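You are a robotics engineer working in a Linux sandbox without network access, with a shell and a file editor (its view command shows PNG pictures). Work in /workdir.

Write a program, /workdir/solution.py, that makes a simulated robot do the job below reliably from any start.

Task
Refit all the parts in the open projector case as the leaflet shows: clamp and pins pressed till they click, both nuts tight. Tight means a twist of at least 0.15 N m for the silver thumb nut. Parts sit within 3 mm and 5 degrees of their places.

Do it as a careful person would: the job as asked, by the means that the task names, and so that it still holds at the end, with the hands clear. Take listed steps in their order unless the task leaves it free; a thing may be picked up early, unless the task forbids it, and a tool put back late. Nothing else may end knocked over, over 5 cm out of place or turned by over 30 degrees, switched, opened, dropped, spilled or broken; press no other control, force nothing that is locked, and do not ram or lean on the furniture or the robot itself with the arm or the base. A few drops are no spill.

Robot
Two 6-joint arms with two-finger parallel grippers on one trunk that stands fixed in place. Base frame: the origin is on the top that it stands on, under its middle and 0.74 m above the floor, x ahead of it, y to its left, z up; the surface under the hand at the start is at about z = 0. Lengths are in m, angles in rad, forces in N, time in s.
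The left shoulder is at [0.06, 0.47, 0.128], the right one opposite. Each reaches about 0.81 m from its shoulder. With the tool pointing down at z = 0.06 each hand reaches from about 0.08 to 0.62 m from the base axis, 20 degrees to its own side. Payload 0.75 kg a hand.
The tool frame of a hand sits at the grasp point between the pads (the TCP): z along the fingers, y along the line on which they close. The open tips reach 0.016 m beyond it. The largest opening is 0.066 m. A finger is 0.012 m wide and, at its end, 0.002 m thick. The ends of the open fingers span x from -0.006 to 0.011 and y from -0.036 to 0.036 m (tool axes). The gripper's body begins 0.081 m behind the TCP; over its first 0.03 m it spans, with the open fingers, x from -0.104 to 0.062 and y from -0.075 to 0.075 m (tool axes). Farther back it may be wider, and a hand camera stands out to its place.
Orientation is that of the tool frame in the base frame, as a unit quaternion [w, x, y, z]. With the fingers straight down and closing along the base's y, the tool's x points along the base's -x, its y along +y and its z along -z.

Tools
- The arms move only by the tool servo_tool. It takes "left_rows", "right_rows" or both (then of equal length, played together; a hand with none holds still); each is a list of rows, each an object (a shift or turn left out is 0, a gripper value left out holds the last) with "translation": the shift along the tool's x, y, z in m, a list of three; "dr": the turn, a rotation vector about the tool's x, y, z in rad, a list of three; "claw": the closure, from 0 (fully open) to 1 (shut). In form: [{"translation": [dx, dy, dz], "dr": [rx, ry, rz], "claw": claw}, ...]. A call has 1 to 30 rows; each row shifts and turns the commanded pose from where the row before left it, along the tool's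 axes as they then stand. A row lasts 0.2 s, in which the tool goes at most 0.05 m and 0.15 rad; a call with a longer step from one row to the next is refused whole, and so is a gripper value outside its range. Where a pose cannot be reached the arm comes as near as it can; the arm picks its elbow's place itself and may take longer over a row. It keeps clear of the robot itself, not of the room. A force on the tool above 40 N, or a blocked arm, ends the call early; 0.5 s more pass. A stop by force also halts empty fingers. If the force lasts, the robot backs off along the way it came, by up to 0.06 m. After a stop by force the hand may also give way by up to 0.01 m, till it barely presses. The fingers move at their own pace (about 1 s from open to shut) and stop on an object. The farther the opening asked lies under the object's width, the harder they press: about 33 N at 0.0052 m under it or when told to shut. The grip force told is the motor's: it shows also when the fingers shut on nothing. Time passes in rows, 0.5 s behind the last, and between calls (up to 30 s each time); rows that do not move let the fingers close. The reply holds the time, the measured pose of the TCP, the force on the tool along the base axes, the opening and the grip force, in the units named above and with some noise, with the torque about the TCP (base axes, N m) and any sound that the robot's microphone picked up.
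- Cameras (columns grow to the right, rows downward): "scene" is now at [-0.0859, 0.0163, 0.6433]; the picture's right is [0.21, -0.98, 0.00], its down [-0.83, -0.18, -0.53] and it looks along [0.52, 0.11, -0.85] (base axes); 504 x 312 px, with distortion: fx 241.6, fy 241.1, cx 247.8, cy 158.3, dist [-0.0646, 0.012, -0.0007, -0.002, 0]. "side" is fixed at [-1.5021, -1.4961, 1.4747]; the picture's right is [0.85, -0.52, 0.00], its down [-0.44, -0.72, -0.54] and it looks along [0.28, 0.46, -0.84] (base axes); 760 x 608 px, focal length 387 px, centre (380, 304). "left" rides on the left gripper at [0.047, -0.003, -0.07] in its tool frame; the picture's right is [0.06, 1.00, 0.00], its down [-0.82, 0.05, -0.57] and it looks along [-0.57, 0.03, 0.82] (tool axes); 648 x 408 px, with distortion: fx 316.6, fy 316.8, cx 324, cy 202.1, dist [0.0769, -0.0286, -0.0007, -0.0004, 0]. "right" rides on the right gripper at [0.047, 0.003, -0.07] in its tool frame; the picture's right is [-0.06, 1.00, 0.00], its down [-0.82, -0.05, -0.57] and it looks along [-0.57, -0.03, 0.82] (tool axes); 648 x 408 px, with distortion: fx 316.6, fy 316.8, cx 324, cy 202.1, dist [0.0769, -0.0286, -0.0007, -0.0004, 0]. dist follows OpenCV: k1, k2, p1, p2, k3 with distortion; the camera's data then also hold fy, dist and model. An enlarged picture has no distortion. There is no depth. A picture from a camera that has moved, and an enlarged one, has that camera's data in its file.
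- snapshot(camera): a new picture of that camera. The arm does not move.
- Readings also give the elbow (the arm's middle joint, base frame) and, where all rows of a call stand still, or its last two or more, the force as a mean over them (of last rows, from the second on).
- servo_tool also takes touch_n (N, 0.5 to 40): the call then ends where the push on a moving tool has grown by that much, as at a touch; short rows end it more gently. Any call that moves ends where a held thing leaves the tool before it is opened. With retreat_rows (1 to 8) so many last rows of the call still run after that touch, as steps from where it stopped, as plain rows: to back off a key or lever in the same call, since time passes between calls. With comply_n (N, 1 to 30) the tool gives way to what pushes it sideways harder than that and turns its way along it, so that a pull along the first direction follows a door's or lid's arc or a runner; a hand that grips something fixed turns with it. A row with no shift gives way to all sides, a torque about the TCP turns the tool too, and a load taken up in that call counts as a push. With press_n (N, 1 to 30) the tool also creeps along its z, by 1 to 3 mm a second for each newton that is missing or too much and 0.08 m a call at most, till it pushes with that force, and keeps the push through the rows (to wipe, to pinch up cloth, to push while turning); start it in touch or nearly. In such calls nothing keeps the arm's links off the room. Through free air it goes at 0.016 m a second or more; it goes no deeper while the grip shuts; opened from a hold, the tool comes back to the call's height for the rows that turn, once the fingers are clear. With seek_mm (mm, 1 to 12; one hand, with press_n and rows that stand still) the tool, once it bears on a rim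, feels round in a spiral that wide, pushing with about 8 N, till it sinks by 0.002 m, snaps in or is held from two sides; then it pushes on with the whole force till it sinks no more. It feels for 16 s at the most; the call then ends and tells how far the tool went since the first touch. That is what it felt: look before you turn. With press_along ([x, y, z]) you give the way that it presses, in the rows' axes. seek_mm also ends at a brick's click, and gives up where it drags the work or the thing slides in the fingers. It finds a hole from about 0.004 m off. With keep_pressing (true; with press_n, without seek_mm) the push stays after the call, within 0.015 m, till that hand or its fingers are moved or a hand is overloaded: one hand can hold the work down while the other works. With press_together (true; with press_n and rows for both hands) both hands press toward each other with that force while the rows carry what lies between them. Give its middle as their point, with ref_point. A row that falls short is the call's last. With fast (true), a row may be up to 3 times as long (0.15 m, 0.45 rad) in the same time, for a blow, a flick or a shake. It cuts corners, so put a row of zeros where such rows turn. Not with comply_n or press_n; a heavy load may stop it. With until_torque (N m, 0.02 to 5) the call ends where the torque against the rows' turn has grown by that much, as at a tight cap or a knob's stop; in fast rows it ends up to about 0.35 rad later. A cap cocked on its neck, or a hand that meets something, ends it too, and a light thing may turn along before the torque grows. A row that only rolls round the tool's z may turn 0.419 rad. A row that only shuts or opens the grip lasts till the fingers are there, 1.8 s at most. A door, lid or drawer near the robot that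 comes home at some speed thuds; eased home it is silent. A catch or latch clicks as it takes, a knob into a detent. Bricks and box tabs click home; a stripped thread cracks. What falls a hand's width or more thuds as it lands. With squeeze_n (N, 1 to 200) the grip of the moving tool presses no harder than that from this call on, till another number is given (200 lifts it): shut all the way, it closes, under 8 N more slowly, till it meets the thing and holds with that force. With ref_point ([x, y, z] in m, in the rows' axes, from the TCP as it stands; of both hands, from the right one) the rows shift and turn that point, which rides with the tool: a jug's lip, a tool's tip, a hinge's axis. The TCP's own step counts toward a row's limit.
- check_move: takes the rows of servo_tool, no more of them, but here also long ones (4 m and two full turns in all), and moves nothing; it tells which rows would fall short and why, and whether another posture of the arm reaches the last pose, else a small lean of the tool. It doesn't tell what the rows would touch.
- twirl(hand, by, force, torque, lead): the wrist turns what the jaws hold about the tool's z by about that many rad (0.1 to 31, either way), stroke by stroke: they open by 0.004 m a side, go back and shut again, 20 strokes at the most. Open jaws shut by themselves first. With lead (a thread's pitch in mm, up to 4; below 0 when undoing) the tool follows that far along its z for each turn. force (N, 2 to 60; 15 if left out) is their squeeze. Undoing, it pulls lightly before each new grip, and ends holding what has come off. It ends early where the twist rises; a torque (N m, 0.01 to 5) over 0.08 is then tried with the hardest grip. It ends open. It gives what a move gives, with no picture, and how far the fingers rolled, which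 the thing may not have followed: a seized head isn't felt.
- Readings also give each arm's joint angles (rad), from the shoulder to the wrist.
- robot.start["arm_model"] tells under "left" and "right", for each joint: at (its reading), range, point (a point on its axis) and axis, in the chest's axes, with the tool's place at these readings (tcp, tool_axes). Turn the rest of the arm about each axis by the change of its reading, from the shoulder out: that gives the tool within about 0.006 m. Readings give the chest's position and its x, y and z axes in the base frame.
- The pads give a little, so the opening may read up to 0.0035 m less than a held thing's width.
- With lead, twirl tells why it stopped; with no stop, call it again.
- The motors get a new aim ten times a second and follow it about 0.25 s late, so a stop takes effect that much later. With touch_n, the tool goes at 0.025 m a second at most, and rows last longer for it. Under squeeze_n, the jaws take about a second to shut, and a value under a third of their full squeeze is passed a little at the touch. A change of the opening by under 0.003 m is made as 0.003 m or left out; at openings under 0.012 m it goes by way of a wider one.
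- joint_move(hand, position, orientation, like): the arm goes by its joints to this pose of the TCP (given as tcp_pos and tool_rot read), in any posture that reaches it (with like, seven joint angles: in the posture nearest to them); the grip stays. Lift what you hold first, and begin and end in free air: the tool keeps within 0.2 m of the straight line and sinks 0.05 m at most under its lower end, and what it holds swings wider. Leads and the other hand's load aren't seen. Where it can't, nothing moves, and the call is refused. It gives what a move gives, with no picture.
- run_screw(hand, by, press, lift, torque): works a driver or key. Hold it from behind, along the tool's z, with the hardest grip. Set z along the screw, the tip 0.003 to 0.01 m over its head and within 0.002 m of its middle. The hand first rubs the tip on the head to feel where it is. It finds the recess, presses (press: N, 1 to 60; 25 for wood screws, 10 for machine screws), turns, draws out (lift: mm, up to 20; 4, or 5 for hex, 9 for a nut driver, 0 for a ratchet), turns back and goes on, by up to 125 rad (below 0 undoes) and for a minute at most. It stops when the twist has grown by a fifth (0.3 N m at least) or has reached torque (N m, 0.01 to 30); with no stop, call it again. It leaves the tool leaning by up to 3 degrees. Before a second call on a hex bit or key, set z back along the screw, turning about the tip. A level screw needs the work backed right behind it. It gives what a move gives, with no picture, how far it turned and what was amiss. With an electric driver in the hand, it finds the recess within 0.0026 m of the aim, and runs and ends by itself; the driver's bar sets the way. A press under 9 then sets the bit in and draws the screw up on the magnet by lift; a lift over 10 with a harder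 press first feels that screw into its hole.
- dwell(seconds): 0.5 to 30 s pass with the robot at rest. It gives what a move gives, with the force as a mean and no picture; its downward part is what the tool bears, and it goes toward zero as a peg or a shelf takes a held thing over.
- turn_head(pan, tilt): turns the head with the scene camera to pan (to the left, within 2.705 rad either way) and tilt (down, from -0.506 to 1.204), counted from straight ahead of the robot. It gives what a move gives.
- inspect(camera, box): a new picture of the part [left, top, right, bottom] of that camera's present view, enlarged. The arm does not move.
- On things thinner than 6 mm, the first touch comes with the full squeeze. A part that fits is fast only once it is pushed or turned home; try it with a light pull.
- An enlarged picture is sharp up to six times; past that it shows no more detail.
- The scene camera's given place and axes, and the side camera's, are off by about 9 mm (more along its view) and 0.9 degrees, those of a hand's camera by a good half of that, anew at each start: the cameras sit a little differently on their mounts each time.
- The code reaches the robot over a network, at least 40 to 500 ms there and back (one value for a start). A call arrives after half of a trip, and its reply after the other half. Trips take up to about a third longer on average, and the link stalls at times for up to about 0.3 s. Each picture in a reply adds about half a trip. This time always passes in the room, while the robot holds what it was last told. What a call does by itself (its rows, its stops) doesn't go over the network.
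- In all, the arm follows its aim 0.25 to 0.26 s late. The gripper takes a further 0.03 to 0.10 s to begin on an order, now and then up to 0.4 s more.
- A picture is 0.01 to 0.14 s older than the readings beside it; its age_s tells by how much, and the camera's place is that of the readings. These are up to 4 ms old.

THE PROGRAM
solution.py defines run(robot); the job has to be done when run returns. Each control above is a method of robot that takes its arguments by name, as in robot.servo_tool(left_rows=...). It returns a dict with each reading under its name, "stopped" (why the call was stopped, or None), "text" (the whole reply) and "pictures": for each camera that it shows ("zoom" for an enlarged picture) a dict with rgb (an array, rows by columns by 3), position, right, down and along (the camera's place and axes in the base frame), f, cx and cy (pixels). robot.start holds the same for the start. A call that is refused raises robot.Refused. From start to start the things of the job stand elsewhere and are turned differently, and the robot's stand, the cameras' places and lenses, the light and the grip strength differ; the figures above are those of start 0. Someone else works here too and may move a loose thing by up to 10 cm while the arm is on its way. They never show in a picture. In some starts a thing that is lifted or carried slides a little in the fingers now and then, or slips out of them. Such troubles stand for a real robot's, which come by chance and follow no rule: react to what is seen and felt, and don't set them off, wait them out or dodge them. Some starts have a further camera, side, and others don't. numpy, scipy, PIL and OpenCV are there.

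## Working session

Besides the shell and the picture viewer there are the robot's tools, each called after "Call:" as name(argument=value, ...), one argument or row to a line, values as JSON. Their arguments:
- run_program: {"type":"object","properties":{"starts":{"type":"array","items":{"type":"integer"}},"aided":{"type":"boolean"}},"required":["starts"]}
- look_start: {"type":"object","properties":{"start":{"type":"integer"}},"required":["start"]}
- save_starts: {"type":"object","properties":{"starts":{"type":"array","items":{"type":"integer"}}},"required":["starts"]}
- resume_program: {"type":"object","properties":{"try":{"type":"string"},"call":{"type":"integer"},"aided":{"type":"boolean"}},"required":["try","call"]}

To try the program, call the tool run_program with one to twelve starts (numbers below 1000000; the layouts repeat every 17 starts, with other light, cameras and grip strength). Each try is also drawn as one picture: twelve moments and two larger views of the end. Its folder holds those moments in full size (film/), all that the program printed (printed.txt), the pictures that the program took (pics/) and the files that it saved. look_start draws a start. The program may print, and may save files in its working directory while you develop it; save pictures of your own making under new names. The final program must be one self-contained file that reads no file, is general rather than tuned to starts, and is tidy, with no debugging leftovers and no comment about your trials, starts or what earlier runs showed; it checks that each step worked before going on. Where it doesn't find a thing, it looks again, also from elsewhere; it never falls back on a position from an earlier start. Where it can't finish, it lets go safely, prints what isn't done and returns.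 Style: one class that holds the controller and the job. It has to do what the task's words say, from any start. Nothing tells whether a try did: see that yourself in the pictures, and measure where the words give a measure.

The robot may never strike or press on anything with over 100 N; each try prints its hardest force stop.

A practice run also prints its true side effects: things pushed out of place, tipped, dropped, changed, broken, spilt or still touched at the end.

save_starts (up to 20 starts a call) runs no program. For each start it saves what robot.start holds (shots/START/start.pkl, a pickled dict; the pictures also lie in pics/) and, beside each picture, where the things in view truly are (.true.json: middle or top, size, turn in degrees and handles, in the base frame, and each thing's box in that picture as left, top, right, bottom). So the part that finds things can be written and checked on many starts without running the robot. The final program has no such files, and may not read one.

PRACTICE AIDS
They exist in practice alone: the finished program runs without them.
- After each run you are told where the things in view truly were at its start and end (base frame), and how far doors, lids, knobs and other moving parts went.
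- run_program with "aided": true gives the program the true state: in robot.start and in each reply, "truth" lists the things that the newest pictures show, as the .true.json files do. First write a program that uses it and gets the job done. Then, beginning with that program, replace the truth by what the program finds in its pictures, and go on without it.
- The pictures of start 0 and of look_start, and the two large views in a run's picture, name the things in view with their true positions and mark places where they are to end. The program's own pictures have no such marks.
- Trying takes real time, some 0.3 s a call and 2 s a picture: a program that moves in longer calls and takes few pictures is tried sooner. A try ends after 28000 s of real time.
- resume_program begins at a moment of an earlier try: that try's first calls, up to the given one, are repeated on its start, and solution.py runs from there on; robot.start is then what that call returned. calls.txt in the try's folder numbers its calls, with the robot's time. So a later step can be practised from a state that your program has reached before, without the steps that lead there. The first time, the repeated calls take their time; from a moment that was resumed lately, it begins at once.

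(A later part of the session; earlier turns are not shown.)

```bash
cd /workdir/dev; cat job4.py
```

```text
    # ------------------------------------------------------------ handling a part

    def look_at(self, arm, part, mm, degrees):
        """Measures a part that this arm does not hold with its camera. Tells whether it was there."""
        kind, T = part.kind, part.T
        view = self.hand_view(arm, apply(T, kind.model.corners))
        under = self.drawing(view, [part])
        covariance = upright_spread(T, mm, degrees, kind.model.middle)
        found = judge(view, kind.model, T, covariance, under, (24, 14, 8, 5, 4))
        if found.quality < 0.55:
            middle = apply(T, kind.model.middle)
            rests = [shift(*middle) @ turn('z', a) @ shift(*-middle) @ T for a in (0, -6, 6, -12, 12)]
            tries = search(view, kind.model, rests, pixels(view, [middle]), 70, 1.0)
            found = max([found] + best_fits(view, kind.model, tries, under, 2, mm, degrees), key=lambda f: f.quality)
        part.quality = found.quality
        if found.quality < 0.33:
            return False
        lies = self.other(arm).part is not part and not part.done
        part.T = (self.rested(view, kind, found, under) if lies else found).T
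        return True

    def look_at_load(self, arm, case=None):
        """Measures how a part sits in the hand, with the hand's camera and the scene camera. It is taken to have
        kept nearly still unless the pictures clearly say otherwise. Tells how well it was seen."""
        part, tool = arm.part, tool_at(arm, arm.q)
        model, T = part.kind.model, tool @ arm.hold
        views = [self.hand_view(arm, apply(T, model.corners)), self.scene_view(apply(T, model.corners))]
        views[1].doubt = 1.5
        if case is not None:
            views[1].T, views[1].doubt = case @ inverse(self.case.T) @ views[1].T, 0.6
        unders = [self.drawing(view, [part]) for view in views]

        def refined(start, mm, degrees, reaches):
            A = adjoint(inverse(start) @ tool @ shift(*TIP))
            return fit(views, model, start, A @ spread(mm, degrees) @ A.T, reaches, unders, rough=0.25)

        firm = refined(T, (0.6, 0.4, 0.6), (1, 1, 0.7), (12, 6, 4))
        loose = refined(T, (4, 0.5, 4), (2, 10, 1.5), (24, 14, 8, 5, 4))
        if max(firm.score, loose.score) < 0.55:
            slips = [shift(0, 0, -drop) @ tool @ shift(*TIP) @ turn('y', a) @ shift(*-TIP) @ arm.hold
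                     for drop in (0, 4) for a in range(-48, 49, 12)]
            loose = max([loose] + [refined(slip, (4, 0.5, 4), (2, 10, 1.5), (24, 12, 6, 4)) for slip in slips],
                        key=lambda f: f.score * min(1, f.count / max(firm.count, 1)) ** 0.5)
        found = loose if loose.score > firm.score + 0.015 else firm
        arm.hold, part.T = inverse(tool) @ found.T, found.T
        return found.score

    def close_in(self, part, step):
        """Brings the open hand around a part, looking on the way, and shuts it."""
        arm, grasp = step.arm, step.grasp
        part.T = step.P
        for back in (HOVER, 22):
            before = part.T
            if not self.look_at(arm, part, 3, 5):
                if self.other(arm).part is not part:
                    self.forget(part)
                raise Trouble(f'the {part.name} is not where it was')
            if np.linalg.norm(apply(part.T, grasp.middle) - apply(before, grasp.middle)) > 12:
                raise Trouble(f'the {part.name} has moved')
            self.settle(arm, part.T @ grasp.T @ shift(0, 0, -22 if back == HOVER else -8), 1.2, pace=12)
        self.slide(arm, part.T @ grasp.T, 4, free=False)
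        self.servo(arm, [{'claw': 1.0}])
        self.servo(arm, [{}, {}])
        if not grasp.width - 4.5 < arm.gap < grasp.width + 3 or arm.gap < 0.6:
            self.open_to(arm, step.gap)
            self.slide(arm, part.T @ grasp.T @ shift(0, 0, -HOVER), 12)
            raise Trouble(f'the fingers did not get the {part.name}')
        hold = inverse(tool_at(arm, arm.q)) @ part.T
        middle, axis = apply(hold, grasp.middle), hold[:3, :3] @ grasp.axis
        square = pose(rotation_of(np.cross(axis, Y) * np.sign(axis[1])))
        arm.part, arm.width, arm.grip = part, grasp.width, arm.gap
        arm.hold = shift(*middle * (1, 0, 1)) @ square @ shift(*-middle) @ hold

    def forget(self, part):
        part.T, part.done = None, False

    def pick_up(self, part, step):
        arm = step.arm
        self.park(self.other(arm))
        self.open_to(arm, step.gap)
        self.travel(arm, self.reach(arm, step.T @ shift(0, 0, -HOVER), margin=0))
        self.close_in(part, step)
        self.slide(arm, shift(0, 0, HOVER) @ tool_at(arm, arm.q), 12)
        self.check_grip(arm)
        self.look_at_load(arm)

    def holds(self, arm):
        return arm.gap > max(arm.grip - 2.5, 0.6 * arm.grip)

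    def check_grip(self, arm):
        if not self.holds(arm):
            raise Trouble(f'the {arm.part.name} has slipped out')

    def let_go(self, arm, gap, away):
        """Opens the hand and draws it back to the pose `away`."""
        arm.part = None
        self.open_to(arm, gap)
        self.slide(arm, away, 10, early=1)

    def put_down(self, part, step):
        arm = step.arm
        self.park(self.other(arm))
        self.travel(arm, self.reach(arm, shift(0, 0, step.lift) @ step.T, margin=0))
        self.check_grip(arm)
        self.look_at_load(arm)
        T = step.P @ inverse(arm.hold)
        self.settle(arm, shift(0, 0, 7) @ T, 1.5, pace=12)
        self.slide(arm, shift(0, 0, -1.5) @ T, 3, free=False)
        self.let_go(arm, step.gap + 6, shift(0, 0, step.lift) @ T)
        part.T = step.P
        if not self.look_at(arm, part, 2, 4):
            self.forget(part)

    def hand_over(self, part, step):
        taker, giver = step.arm, self.other(step.arm)
        self.park(taker)
        self.travel(giver, self.reach(giver, step.giving, margin=0))
        self.check_grip(giver)
        before = giver.hold
        self.look_at_load(giver)
        giver.hold = giver.hold @ inverse(step.giving @ before) @ step.P
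        step.P = part.T = tool_at(giver, giver.q) @ giver.hold
        hover = self.reach(taker, step.P @ step.grasp.T @ shift(0, 0, -HOVER), margin=0)
        if hover is None or angle(step.P @ step.grasp.T, step.T) > 12:
            raise Trouble(f'the {part.name} has turned in the fingers')
        self.open_to(taker, step.gap)
        self.travel(taker, hover)
        self.close_in(part, step)
        self.let_go(giver, step.release, tool_at(giver, giver.q) @ shift(0, 0, -HOVER))
        self.park(giver)
        self.check_grip(taker)
        self.look_at_load(taker)

    # ------------------------------------------------------------ fitting a part in

    def take_aim(self, arm, step):
        """Measures the case and the held part. Gives the tool's pose with the part in its place."""
        self.check_grip(arm)
        case = self.sight_case(self.hand_view(arm))
        self.look_at_load(arm, case)
        place = step.P if case is None else case @ inverse(self.case.T) @ step.P
        return place @ inverse(arm.hold)

    def fit_in(self, part, step):
        arm, kind = step.arm, part.kind
        self.park(self.other(arm))
        self.travel(arm, self.reach(arm, shift(0, 0, step.lift) @ step.T, margin=0))
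        T = self.take_aim(arm, step)
        if angle(T, step.T) > 6 or np.linalg.norm(T[:3, 3] - step.T[:3, 3]) > 8:
            return
        foot = apply(arm.hold, kind.model.middle * (1, 1, 0) + kind.model.corners.min(0) * Z)
        self.settle(arm, shift(0, 0, kind.entry + 9) @ T, 1.0, foot, 10)
        for attempt in range(4):
            T, self.heard = self.take_aim(arm, step), ''
            self.settle(arm, shift(0, 0, kind.entry + 3) @ T, 0.7, foot, 3)
            if self.lower(arm, T, kind, foot):
                break
            self.slide(arm, shift(0, 0, kind.entry + 9) @ T, 5)
        else:
            self.slide(arm, shift(0, 0, step.lift) @ T, 10)
            raise Trouble(f'the {part.name} does not go in')
        if kind.fixing == 'click':
            self.press_home(arm, T, foot)
        elif kind.fixing == 'thread':
            self.screw_down(arm, T)
        here = tool_at(arm, arm.q)
        self.let_go(arm, step.gap, shift(0, 0, step.lift) @ here)
        part.T, part.done = step.P, True
        self.check_place(arm, part)

    def lower(self, arm, T, kind, foot):
        """Lowers the held part into its guides, a little at a time. Tells whether it went in."""
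        end = kind.entry - 6 if kind.fixing else -2.5
        for height in np.linspace(kind.entry + 1.5, end, int((kind.entry - end) / 7) + 2)[1:]:
            self.slide(arm, shift(0, 0, height) @ T, 2.5, free=False)
            above = -self.miss(arm, T, foot)[2]
            if above > max(height + 4.2, 2.5):
                return False
        return True

    def press_home(self, arm, T, foot):
        for depth in (1, 6, 11, 15):
            if not self.clicked():
                self.slide(arm, shift(0, 0, -depth) @ T, 2.5, free=False)
        self.slide(arm, tool_at(arm, arm.q), free=False)

    def clicked(self):
        return 'snap' in self.heard or 'click' in self.heard

    def screw_down(self, arm, T):
        for _ in range(6):
            reply = self.call('twirl', hand=arm.hand, by=25, force=20, torque=0.25, lead=0.8)
            self.lose_track(arm)
            if reply['stopped']:
                break

    def check_place(self, arm, part):
        """Makes sure, with the hand's camera and the scene camera, that a part sits in its place."""
        case = self.sight_case(self.hand_view(arm))
        case, model = self.case.T if case is None else case, part.kind.model
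        corners = apply(part.T, model.corners)
        views = [self.hand_view(arm, corners), self.scene_view(corners)]
        views[0].T, views[0].doubt, views[1].doubt = self.case.T @ inverse(case) @ views[0].T, 0.5, 0.6
        unders = [self.drawing(view, [part]) for view in views]

        def refined(start, mm, degrees, reaches):
            return fit(views, model, start, upright_spread(start, mm, degrees, model.middle), reaches, unders, rough=0.25)

        firm = refined(part.T, (0.5, 0.5, 0.3), 1, (8, 5, 4))
        loose = max((refined(shift(0, 0, up) @ part.T, 3, 6, (24, 14, 8, 5, 4)) for up in (0, 5, part.kind.entry)),
                    key=lambda f: f.score)
        found = loose if loose.score > firm.score + 0.04 else firm
        off = np.linalg.norm(apply(found.T, model.middle) - apply(part.T, model.middle))
        tilt = np.degrees(np.arccos(min(1, found.T[:3, 2] @ part.T[:3, 2]))) if part.kind.round else angle(found.T, part.T)
        if found.score < 0.35:
            self.forget(part)
        elif off > 2.5 or tilt > 4.5:
            part.T, part.done = found.T, False
        return found.score, off, tilt

    # ------------------------------------------------------------ looking again

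    def track_case(self, view):
        """Follows the case, and the parts in it, if it has been moved."""
        fitted = [part for part in self.parts if part.done]
        found = judge(view, self.case.model, self.case.T, spread((3, 3, 0.1), (0.02, 0.02, 1)),
                      self.drawing(view, [self.case]), (10, 5, 3))
        if found.score < 0.45:
            under = self.drawing(view, [self.case, *fitted])
            near = np.linalg.norm(ground_of(view) - self.case.T[:3, 3], axis=-1) < 300
            found = max([found] + find_board(view, self.case.model, FLOOR, near, under), key=lambda f: f.score)
        move = levelled(found.T, FLOOR) @ inverse(self.case.T)
        corners = apply(self.case.T, self.case.model.corners)
        if found.score > 0.4 and np.abs(apply(move, corners) - corners).max() > 1.0:
            for thing in (self.case, *fitted):
                thing.T = move @ thing.T

    def look_round(self, wanted):
        """Checks all that the scene camera sees, and searches ever harder till the wanted parts are found."""
        for arm in self.arms:
            self.park(arm)
        view = self.whole_view()
        self.track_case(view)
        for part in self.parts:
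            if part.T is not None and not part.done:
                found = judge(view, part.kind.model, part.T, spread(2, 3), self.drawing(view, [part]), (6, 4, 3))
                if found.share > 0.6 and found.quality < 0.25:
                    self.forget(part)
        views = [view]

        def missing():
            for part, twin in itertools.combinations(self.parts, 2):
                if part.kind is twin.kind and part.T is None and not twin.done:
                    part.T, twin.T = twin.T, None
            return any(part.T is None for part in wanted)

        for effort in (0, 1, 2):
            if effort < 2 or missing():
                self.find_parts(view, self.parts, effort)
        for arm in self.arms:
            for q in self.lookouts(arm, view) if missing() else ():
                self.travel(arm, q)
                views.append(self.hand_view(arm))
                for effort in (0, 1, 2):
                    self.find_parts(views[-1], self.parts, effort)
                if not missing():
                    break
            self.park(arm)
        if missing():
            self.find_parts(view, wanted, 3)
        self.mark_strange(view)

    def lookouts(self, arm, overview):
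        """Joint readings from which a hand's camera sees its side of the table, first what the scene camera misses."""
        grid = np.array(list(itertools.product(range(40, 760, 30), range(-440, 720, 30), [5])), float)
        grid = grid[self.on_table(grid, 20) & (grid[:, 1] * np.sign(arm.shoulder[1]) > -60)]
        drawn, uv = self.drawing(overview), pixels(overview, grid)
        u, v = np.clip(uv, 0, overview.size - 1).astype(int).T
        worth = 1 + 8.0 * ((drawn.face[v, u] > 0) | (np.abs(uv - np.c_[u, v]).max(1) > 1))
        points, options = self.obstacles(arm=self.other(arm)), []
        for _ in range(3000):
            q = self.viewpoint(arm, grid[self.random.integers(len(grid))], (240, 340), 40)
            if q is not None and len(options) < 80 and self.room(arm, q, arm.gap, points, 50) >= 50:
                p = apply(inverse(tool_at(arm, q) @ mount_of(arm)), grid)
                options.append((q, (np.abs(p[:, 0]) < 0.8 * p[:, 2]) & (np.abs(p[:, 1] + 0.3 * p[:, 2]) < 0.26 * p[:, 2])
                                & (np.linalg.norm(p, axis=1) < 430)))
        for _ in range(min(10, len(options))):
            q, seen = max(options, key=lambda option: worth[option[1]].sum())
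            worth[seen] *= 0.15
            yield q

    # ------------------------------------------------------------ the job

    def get_ready(self):
        for arm in self.arms[::-1]:
            if arm.command[2, 3] < 190:
                self.slide(arm, shift(0, 0, 200 - arm.command[2, 3]) @ tool_at(arm, arm.q), 30)
            self.park(arm)
        self.survey()
        for arm in self.arms[::-1]:
            self.calibrate_arm(arm)
        if any(part.T is None for part in self.parts):
            self.look_round(self.parts)

    def regroup(self):
        """After a trouble: notes a lost part, and takes the hands out of tight places."""
        for arm in self.arms:
            if arm.part and not self.holds(arm):
                part, arm.part = arm.part, None
                if self.other(arm).part is not part:
                    self.forget(part)
            T, points = tool_at(arm, arm.q), self.obstacles(arm=self.other(arm))
            if self.room(arm, arm.q, arm.gap, points, 10, load=True) < 10:
                ways = [shift(0, 0, 45) @ T] + ([] if arm.part else [T @ shift(0, 0, -45)])
                ways = [(self.room(arm, q, arm.gap, points, 30, load=True), k) for k, way in enumerate(ways)
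                        for q in [self.reach(arm, way, arm.q, 0)] if q is not None]
                if ways:
                    self.slide(arm, T @ shift(0, 0, -45) if max(ways)[1] else shift(0, 0, 45) @ T, 8, early=1)

    def advance(self, part):
        """Takes the next step with a part."""
        if part.T is None:
            self.look_round([part])
        if part.T is None:
            raise Trouble(f'the {part.name} is not to be found')
        self.track_case(self.scene_view(apply(self.case.T, self.case.model.corners)))
        step = self.plan(part)
        if step is None:
            raise Trouble(f'there is no way to bring the {part.name} to its place')
        step.action(part, step)

    def refit(self, part):
        troubles = []
        while not part.done and len(troubles) < 30:
            try:
                if troubles and troubles[-1]:
                    self.regroup()
                troubles.append(None)
                self.advance(part)
            except (Trouble, self.robot.Refused) as trouble:
                troubles[-1] = trouble
                self.complain(trouble)
                if sum(map(bool, troubles)) > 4:
                    raise

    def complain(self, trouble):
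        print(f'Trying again: {trouble}.')
```

```bash
cd /workdir/dev; cat job1.py kin.py
```

```text
from detect import *
from kin import *


# ---------------------------------------------------------------- the controller and the job

DOWN = np.diag([-1.0, 1, -1, 1])
OPEN, HOVER = 66.0, 55.0
FRICTION = np.radians([0.16, 0.8, 0.3, 0.15, 0.07, 0.08])
SAG = np.radians([0, 0.65, 0.3, 0, 0, 0])
NO_POINTS = np.zeros((0, 3))


class Trouble(Exception):
    """A step did not work. The job looks again and goes on from what it then finds."""


def camera_of(picture):
    u, _, v = np.linalg.svd(np.array([picture['right'], picture['down'], picture['along']]).T)
    return pose(u @ v, np.array(picture['position']) * 1000)


def tool_of(reading, hand):
    rotation = Rotation.from_quat(np.roll(reading[f'{hand}_tool_rot'], -1)).as_matrix()
    return pose(rotation, np.array(reading[f'{hand}_tcp_pos']) * 1000)


def thing_of(shape, T=None, spacing=5.0):
    model = build(shape)
    return Thing(model=model, cloud=cloud_of(model, spacing), solid=solid_of(shape), T=T)


def levelled(T, height):
    return shift(*T[:2, 3], height) @ turn('z', np.degrees(np.arctan2(T[1, 0], T[0, 0])))


def within(points, corners, margin):
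    """The points that lie near the upright box around some corners."""
    low, high = corners.min(0) - margin, corners.max(0) + margin
    for axis in (2, 1, 0):
        points = points[(points[:, axis] > low[axis]) & (points[:, axis] < high[axis])]
    return points


def paced(length, pace):
    """How far along a way each row ends: starting gently, at most `pace` a row, and ending more gently still."""
    ends, step = [length], min(2.0, pace / 3)
    while ends[-1] - step > 0.3 * step:
        ends.append(ends[-1] - step)
        step = min(pace, step + max(1.5, 0.45 * step), 6 + 0.5 * ends[-1])
    return np.array(ends[::-1])


class Refitter:
    """Refits the projector's parts. Lengths are in mm, and all poses in the base frame unless said otherwise."""

    def __init__(self, robot):
        self.robot, self.random = robot, np.random.default_rng(1)
        self.parts = catalogue()
        self.case, self.leaflet = thing_of(case_shape()), thing_of(leaflet_shape(), spacing=12)
        self.rack, self.mat = thing_of(rack_shape()), thing_of(mat_shape())
        self.finger, self.palm = thing_of(finger_shape(), spacing=3), thing_of(palm_shape(), spacing=10)
        self.palm.box = np.array(list(itertools.product((-104, 64), (-75, 75), (-225, 17))))
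        self.other_finger = build(mirrored(finger_shape(), 'y')[len(finger_shape()):])
        self.arms = [self.new_arm(hand) for hand in ('left', 'right')]
        self.fixtures = [thing_of(pole_shape(), np.eye(4), 12)] + [arm.foot for arm in self.arms]
        self.walls, self.strange, self.phantoms, self.heard = [], NO_POINTS, [], ''
        self.scene, self.overview, self.casts = None, None, dict.fromkeys(('scene', 'left', 'right'), 1.0)
        self.note(robot.start)

    def new_arm(self, hand):
        start = self.robot.start
        arm = Thing(**vars(arm_of(start['arm_model'][hand], np.array(start['chest position']))))
        arm.hand, arm.command = hand, tool_of(start, hand)
        arm.mount = inverse(arm.command) @ camera_of(start['pictures'][hand])
        arm.errors, arm.covariance, arm.sightings = np.zeros(len(ERRORS)), np.diag(ERRORS ** 2), []
        arm.limbs = [thing_of(shape, spacing=14) for shape in link_shapes(arm)]
        arm.foot = thing_of(foot_shape(), shift(*arm.shoulder[:2], 0), 8)
        arm.sag, arm.friction, arm.sense, arm.adrift = SAG.copy(), FRICTION.copy(), np.zeros(6), True
        arm.part, arm.hold = None, None
        return arm

    def other(self, arm):
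        return self.arms[arm is self.arms[0]]

    def call(self, control, **arguments):
        reply = getattr(self.robot, control)(**arguments)
        self.heard += str(reply.get('heard', ''))
        if 'time_s' in reply:
            self.note(reply)
        return reply

    def note(self, reading):
        for arm in self.arms:
            angles = np.array(reading[f'{arm.hand}_joint angles'])[arm.used]
            finer = joints_for(arm, tool_of(reading, arm.hand), angles)
            arm.q = angles if finer is None or np.abs(finer - angles).max() > 0.02 else finer
            arm.gap = reading[f'{arm.hand}_finger_gap'] * 1000
            if arm.part:
                arm.part.T = tool_at(arm, arm.q) @ arm.hold

    # ------------------------------------------------------------ looking

    def snap(self, camera, T, points=None):
        """A picture from a camera that stands at T, enlarged around the points if there are any."""
        lens = self.robot.start['pictures'][camera]
        size = np.array(lens['rgb'].shape[1::-1])
        low, high = np.zeros(2), size
        if points is not None:
            p = apply(inverse(T), points)
            p = np.clip(p[:, :2] / np.maximum(p[:, 2:], 1), -1.4, 1.4)
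            squared = (p ** 2).sum(1, keepdims=True)
            k1, k2 = lens.get('dist', (0, 0))[:2]
            uv = p * (1 + k1 * squared + k2 * squared ** 2) * lens['f'] + (lens['cx'], lens['cy'])
            share = np.clip(((np.ptp(uv, axis=0) + 16) / size).max(), 1 / 6 if camera == 'scene' else 0.4, 1)
            low = np.clip((uv.min(0) + uv.max(0) - size * share) / 2, 0, size * (1 - share))
            high = low + size * share
        picture = self.call('inspect', camera=camera, box=[int(v) for v in (*low, *high)])['pictures']['zoom']
        centre = (picture['cx'] - 0.5, picture['cy'] - 0.5)
        view = make_view(picture['rgb'], picture['f'], centre, T, self.casts[camera])
        self.casts[camera] = view.cast
        return view

    def hand_view(self, arm, points=None):
        view = self.snap(arm.hand, tool_at(arm, arm.q) @ mount_of(arm), points)
        view.arm = arm
        return view

    def scene_view(self, points):
        return self.snap('scene', self.scene, points)

    def whole_view(self):
        """A sharp picture of all that the scene camera sees."""
        height, width = self.robot.start['pictures']['scene']['rgb'].shape[:2]
        boxes = [(0, 0, width, height)] + [(i * width // 4, j * height // 4, (i + 1) * width // 4, (j + 1) * height // 4)
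                                           for j in range(4) for i in range(4)]
        whole, *tiles = [self.call('inspect', camera='scene', box=list(b))['pictures']['zoom'] for b in boxes]
        view = make_view(*mosaic(whole, tiles), camera_of(whole) if self.scene is None else self.scene)
        self.casts['scene'] = view.cast
        return view

    def fingers(self, T, gap):
        return [(self.finger.model, T @ shift(0, gap / 2, 0)), (self.other_finger, T @ shift(0, -gap / 2, 0))]

    def limbs(self, arm, q):
        """An arm's limbs and palm with their poses."""
        frames = [nudge(arm.errors[12:18]) @ T for T in links(arm, true_joints(arm, q))]
        return list(zip(arm.limbs, frames)) + [(self.palm, frames[5])]

    def drawing(self, view, without=()):
        """All known things that may hide something in a view."""
        things = [self.case, self.leaflet, *self.fixtures]
        shown = [(thing.model, thing.T) for thing in things if thing.T is not None and thing not in without]
        shown += [(part.kind.model, part.T) for part in self.parts if part.T is not None and part not in without]
        for arm in self.arms:
            shown += self.fingers(tool_at(arm, arm.q), arm.gap)
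            if view.arm is not arm:
                shown += [(limb.model, T) for limb, T in self.limbs(arm, arm.q)]
        return render(view, shown)

    def wanted(self, view, under):
        """Where a view shows something on the table that is not known yet."""
        mats = [(mat.model, mat.T) for mat in (self.rack, self.mat) if mat.T is not None]
        return unexplained(view, render(view, mats, under)) & self.on_table(ground_of(view), -25)

    def on_table(self, points, margin=0):
        inside = (points[..., 0] > -60) & (np.linalg.norm(points, axis=-1) < 1000) & (points[..., 1] > -620)
        for normal, offset in self.walls:
            inside &= points @ normal < offset - margin
        return inside

    def support(self, point):
        """The height of the flat surface under a point."""
        for thing in (self.case, self.mat, self.rack):
            if thing.T is not None and (np.abs(apply(inverse(thing.T), point)) < thing.model.corners.max(0))[:2].all():
                return FLOOR
        return 0.0

    # ------------------------------------------------------------ taking stock

    def survey(self):
        """Finds the case, the walls, the parts and whatever else stands in the way."""
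        for pan, tilt in ((0.2, 0.95), (0.45, 0.9), (-0.1, 0.9)):
            self.call('turn_head', pan=pan, tilt=tilt)
            view = self.whole_view()
            if self.take_stock(view):
                return
        raise Trouble('the case is not to be seen')

    def take_stock(self, view):
        under = self.drawing(view)
        found = find_board(view, self.case.model, FLOOR, self.wanted(view, under), under)
        if not found or found[0].quality < 0.4:
            return False
        seen = judge(view, self.case.model, found[0].T, spread((10, 10, 15), 1.5), under, (12, 8, 5, 3)).T
        self.case.T = levelled(seen, FLOOR)
        self.scene = view.T = self.case.T @ inverse(seen) @ view.T
        self.overview, self.walls = view, walls_in(view)
        under = self.drawing(view)
        found = find_board(view, self.leaflet.model, 0, unexplained(view, under), under, facing=50)
        self.leaflet.T = next((f.T for f in sorted(found, key=lambda f: -f.quality * f.share) if f.quality > 0.3), None)
        self.find_parts(view, [part for part in self.parts if part.kind.entry > 20], 0)
        self.find_mats(view)
        for part in self.parts:
            part.T = None
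        for effort in (0, 1):
            self.find_parts(view, self.parts, effort)
        self.mark_strange(view)
        return True

    def find_mats(self, view):
        """Finds the rack by the plates that stand in it, and the flat mat."""
        under, guesses = self.drawing(view), []
        for part in [part for part in self.parts if part.T is not None][:3]:
            guesses += [levelled(part.T, FLOOR) @ turn('z', yaw) @ shift(x, y, 0)
                        for yaw in (0, 180) for x in (-66, -22, 22, 66) for y in (44.5, -41.3)]
        guesses.sort(key=lambda T: -colour_match(view, self.rack.model, T, under)[0])
        found = best_fits(view, self.rack.model, [(0, T) for T in guesses], under, 4, (4, 4, 2), (0.5, 0.5, 3))
        if found and found[0].quality > 0.2:
            self.rack.T = levelled(found[0].T, FLOOR)
        found = find_board(view, self.mat.model, FLOOR, self.wanted(view, under), under)
        if found and found[0].quality > 0.3:
            self.mat.T = levelled(fit([view], self.mat.model, found[0].T, spread((5, 5, 0.3), (0.1, 0.1, 1)), (5, 3),
                                      [under], levelled(found[0].T, FLOOR)).T, FLOOR)

    def find_parts(self, view, parts, effort):
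        """Looks in a view for those of the parts whose place is not known: with effort 0 as they usually lie,
        with 1 also leaning, with 2 also fallen over, with 3 in any posture."""
        parts = [part for part in parts if part.T is None]
        if not parts:
            return
        under = self.drawing(view)
        wanted, offers = self.wanted(view, under) & (ground_of(view)[..., 1] > -470), []
        for kind in dict.fromkeys(part.kind for part in parts):
            rests = kind.rests if effort == 2 else kind.rests[:1]
            if effort and not kind.round:
                rests = rests + [leaning(kind.model, rest, axis, degrees) for rest in rests[:2] for axis in 'xy'
                                 for degrees in (-14, 14)]
            if effort == 3:
                rests = [leaning(kind.model, pose(R), 'x', 0) for R in Rotation.random(80, self.random).as_matrix()]
            tries = search(view, kind.model, turned_rests(kind.model, rests, kind.symmetries),
                           spots_of(view, wanted, kind.cue, 24), 24, kind.grain)
            tries = [(score, self.raised(view, kind, T)) for score, T in tries]
            for found in best_fits(view, kind.model, tries, under, 12, 5, 7):
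                if found.quality > 0.25 and covered(view, wanted, kind.model, found.T) > 0.25 * found.share:
                    offers.append((kind, found))
        offers.sort(key=lambda offer: -offer[1].quality * offer[1].count ** 0.3)
        for kind, found in offers:
            part = next((part for part in parts if part.kind is kind and part.T is None), None)
            if part and self.possible(kind, found.T):
                found = judge(view, kind.model, found.T, spread(2, 3), under, (4, 3))
                if found.quality > (0.36 if effort else 0.48) and found.share > 0.3:
                    found = self.rested(view, kind, found, under)
                    part.T, part.quality = found.T, found.quality
                    under = render(view, [(kind.model, part.T)], under)

    def raised(self, view, kind, T):
        """A pose on the table, moved toward the camera till it rests on what lies there."""
        middle = apply(T, kind.model.middle)
        return shift(*(view.T[:3, 3] - middle) * self.support(middle) / (view.T[2, 3] - middle[2])) @ T

    def possible(self, kind, T):
        """Whether a part may lie so: not within another thing, nor where it was looked for in vain."""
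        middle = apply(T, kind.model.middle)
        if any(other is kind and np.linalg.norm(middle - place) < 10 for other, place in self.phantoms):
            return False
        cloud = apply(T, kind.cloud)
        return self.on_table(middle) and -16 < cloud[:, 2].min() < 75 and all(
            distance(part.kind.solid, apply(inverse(part.T), cloud), 1) > -4
            and distance(kind.solid, apply(inverse(T) @ part.T, part.kind.cloud), 1) > -4
            for part in self.parts if part.T is not None)

    def rested(self, view, kind, found, under):
        """A fit, made again with the part flat on its support if the view allows that."""
        middle = apply(found.T, kind.model.middle)
        for rest in kind.rests:
            ups = [S[:3, :3] @ rest[2, :3] for S in kind.symmetries]
            up = found.T[:3, :3] @ max(ups, key=lambda u: found.T[2, :3] @ u)
            if up[2] > 0.975:
                sideways = up @ found.T[:3, 2] if kind.round else 0
                up = up if not kind.round or abs(sideways) > 0.9 else \
                    unit(Z + (sideways - found.T[2, 2]) * found.T[:3, 2])
                T = shift(*middle) @ pose(rotation_of(np.cross(up, Z))) @ shift(*-middle) @ found.T
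                drop = apply(T, kind.model.corners)[:, 2].min() - self.support(middle)
                T = shift(*(middle - view.T[:3, 3]) * drop / (view.T[2, 3] - middle[2])) @ T
                flat = judge(view, kind.model, T, upright_spread(T, (2, 2, 0.3), (0.4, 0.4, 3), kind.model.middle),
                             under, (4, 3))
                if abs(drop) < 0.03 * np.linalg.norm(middle - view.T[:3, 3]) and flat.quality > 0.93 * found.quality:
                    return flat
        return found

    def mark_strange(self, view):
        """Takes all that is not known on the table to be as high as the view allows."""
        wanted = cv2.morphologyEx(self.wanted(view, self.drawing(view)).astype(np.uint8), cv2.MORPH_OPEN, np.ones((5, 5)))
        ground = ground_of(view)
        points, columns = [NO_POINTS], thinned(ground[(wanted > 0) & self.on_table(ground, 25)], 8)
        columns = columns[np.array([not self.support(point) for point in columns], bool)]
        for height in range(0, 130, 8):
            u, v = np.clip(pixels(view, columns + (0, 0, height)) / 4, 0, np.array(wanted.shape[::-1]) - 1).astype(int).T
            columns = columns[wanted[v, u] > 0]
            points.append(columns + (0, 0, height))
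        self.strange = np.concatenate(points)
from geom import *


# ---------------------------------------------------------------- the arms

def arm_of(description, chest):
    """An arm's axes with all joints at zero, from the robot's description of it."""
    used = [i for i, axis in enumerate(description['axis']) if np.any(axis)]
    points = (np.array(description['point'])[used] + chest) * 1000
    axes, angles = unit(np.array(description['axis'])[used]), np.array(description['at'])[used]
    tool = shift(*(np.array(description['tcp']) + chest) * 1000)
    for j in range(6):
        back = shift(*points[j]) @ pose(rotation_of(-axes[j] * angles[j])) @ shift(*-points[j])
        points[j + 1:], axes[j + 1:], tool = apply(back, points[j + 1:]), axes[j + 1:] @ back[:3, :3].T, back @ tool
    return Record(used=used, signs=np.round(axes.sum(1)), limits=np.array(description['range'])[used],
                  shoulder=points[1], upper=points[2] - points[1], fore=points[4, 2] - points[2, 2],
                  reach=tool[2, 3] - points[4, 2])


def links(arm, q):
    """The frames behind each of the six joints; the last one stands at the TCP."""
    offsets = (arm.shoulder, (0, 0, 0), arm.upper, (0, 0, arm.fore), (0, 0, 0), (0, 0, arm.reach))
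    T, frames = np.eye(4), []
    for offset, axis, value in zip(offsets, (2, 1, 1, 2, 1, 2), q * arm.signs):
        c, s, (i, j) = np.cos(value), np.sin(value), ((axis + 1) % 3, (axis + 2) % 3)
        joint = shift(*offset)
        joint[i, i], joint[i, j], joint[j, i], joint[j, j] = c, -s, s, c
        T = T @ joint
        frames.append(T)
    return frames


def jacobian(arm, q):
    """The tool's step, in its own frame, for a turn of each joint."""
    frames = links(arm, q)
    back = inverse(frames[5])
    return np.array([adjoint(back @ T)[:, 3 + axis] for T, axis in zip(frames, (2, 1, 1, 2, 1, 2))]).T * arm.signs


def joints_for(arm, T, near=None):
    """Joint angles, elbow up, for a tool pose: those next to `near`, else with the wrist unflipped.
    They may lie beyond the limits; None if the pose is out of reach."""
    x, y, z = T[:3, 3] - arm.reach * T[:3, 2] - arm.shoulder
    out, upper = np.hypot(x, y), np.hypot(*arm.upper[::2])
    bend = (out ** 2 + z ** 2 - upper ** 2 - arm.fore ** 2) / (2 * upper * arm.fore)
    if abs(bend) >= 1:
        return None
    bend, kink, waist = np.arccos(bend), np.arctan2(*arm.upper[::2]), np.arctan2(y, x)
    lean = np.arctan2(out, z) - np.arctan2(arm.fore * np.sin(bend), upper + arm.fore * np.cos(bend))
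    R = rotation_of((0, -lean - bend, 0)) @ rotation_of((0, 0, -waist)) @ T[:3, :3]
    q = np.array([waist, lean - kink, bend + kink, np.arctan2(R[1, 2], R[0, 2]), np.arccos(np.clip(R[2, 2], -1, 1)),
                  np.arctan2(R[2, 1], -R[2, 0])]) * arm.signs
    if near is None:
        return q
    options = [near + (p - near + np.pi) % (2 * np.pi) - np.pi
               for p in (q, q * (1, 1, 1, 1, -1, 1) + (0, 0, 0, np.pi, 0, np.pi))]
    return min(options, key=lambda p: np.abs(p - near).sum())


def gravity_loads(arm, q):
    """Rough torques of the arm's own weight about its joints, in N m."""
    frames = links(arm, q)
    masses = ((1, arm.upper * (0.3, 0, 0.7), 0.8), (2, (0, 0, 120), 0.7), (3, (0, 0, -30), 0.4),
              (5, (-5, 0, -110), 0.9))
    loads = np.zeros(6)
    for link, centre, mass in masses:
        place = apply(frames[link], centre)
        for j, axis in enumerate((2, 1, 1, 2, 1, 2)[:link + 1]):
            lever = place - frames[j][:3, 3]
            loads[j] += (lever[0] * frames[j][1, axis] - lever[1] * frames[j][0, axis]) * mass * 0.00981
    return loads * arm.signs


# An arm's errors: offsets of its joints, its camera's mount, its base, and the joints' sag under its weight.
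ERRORS = np.r_[np.radians([2.5] * 6), 4, 4, 9, np.radians([0.7] * 3), 15, 15, 2, np.radians([0.3, 0.3, 1.5]),
               np.radians([0.001, 0.1, 0.15, 0.4, 0.4, 0.001])]


def true_joints(arm, q):
    return q + arm.errors[:6] + arm.errors[18:] * gravity_loads(arm, q)


def tool_at(arm, q):
    """Where the tool truly is when the joints read q."""
    return nudge(arm.errors[12:18]) @ links(arm, true_joints(arm, q))[5]


def mount_of(arm):
    return arm.mount @ nudge(arm.errors[6:12])


def readings_for(arm, T, near=None):
    """What the joints read when the tool is truly at T; None if it is out of reach."""
    q = joints_for(arm, inverse(nudge(arm.errors[12:18])) @ T, near)
    return None if q is None else 2 * q - true_joints(arm, q)


def camera_slopes(arm, q):
    """The camera's pose, and its step for a change of each error. Without q: its pose on the tool."""
    mount, H = mount_of(arm), np.zeros((6, 24))
    H[:, 6:12] = np.eye(6)
    if q is None:
        return mount, H
    camera = tool_at(arm, q) @ mount
    H[:, :6], H[:, 12:18] = adjoint(inverse(mount)) @ jacobian(arm, true_joints(arm, q)), adjoint(inverse(camera))
    H[:, 18:] = H[:, :6] * gravity_loads(arm, q)
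    return camera, H


def calibrate(arm):
    """Fits an arm's errors to its sightings, each (joint readings, camera pose, covariance)."""
    for _ in range(3):
        information, pull = np.diag(ERRORS ** -2), -arm.errors / ERRORS ** 2
        for q, seen, covariance in arm.sightings:
            camera, H = camera_slopes(arm, q)
            miss, weight = step_of(inverse(camera) @ seen), np.linalg.inv(covariance)
            if len(arm.sightings) > 6:
                weight /= 1 + miss @ weight @ miss / 40
            information, pull = information + H.T @ weight @ H, pull + H.T @ weight @ miss
        arm.covariance = np.linalg.inv(information)
        arm.errors = arm.errors + arm.covariance @ pull
```

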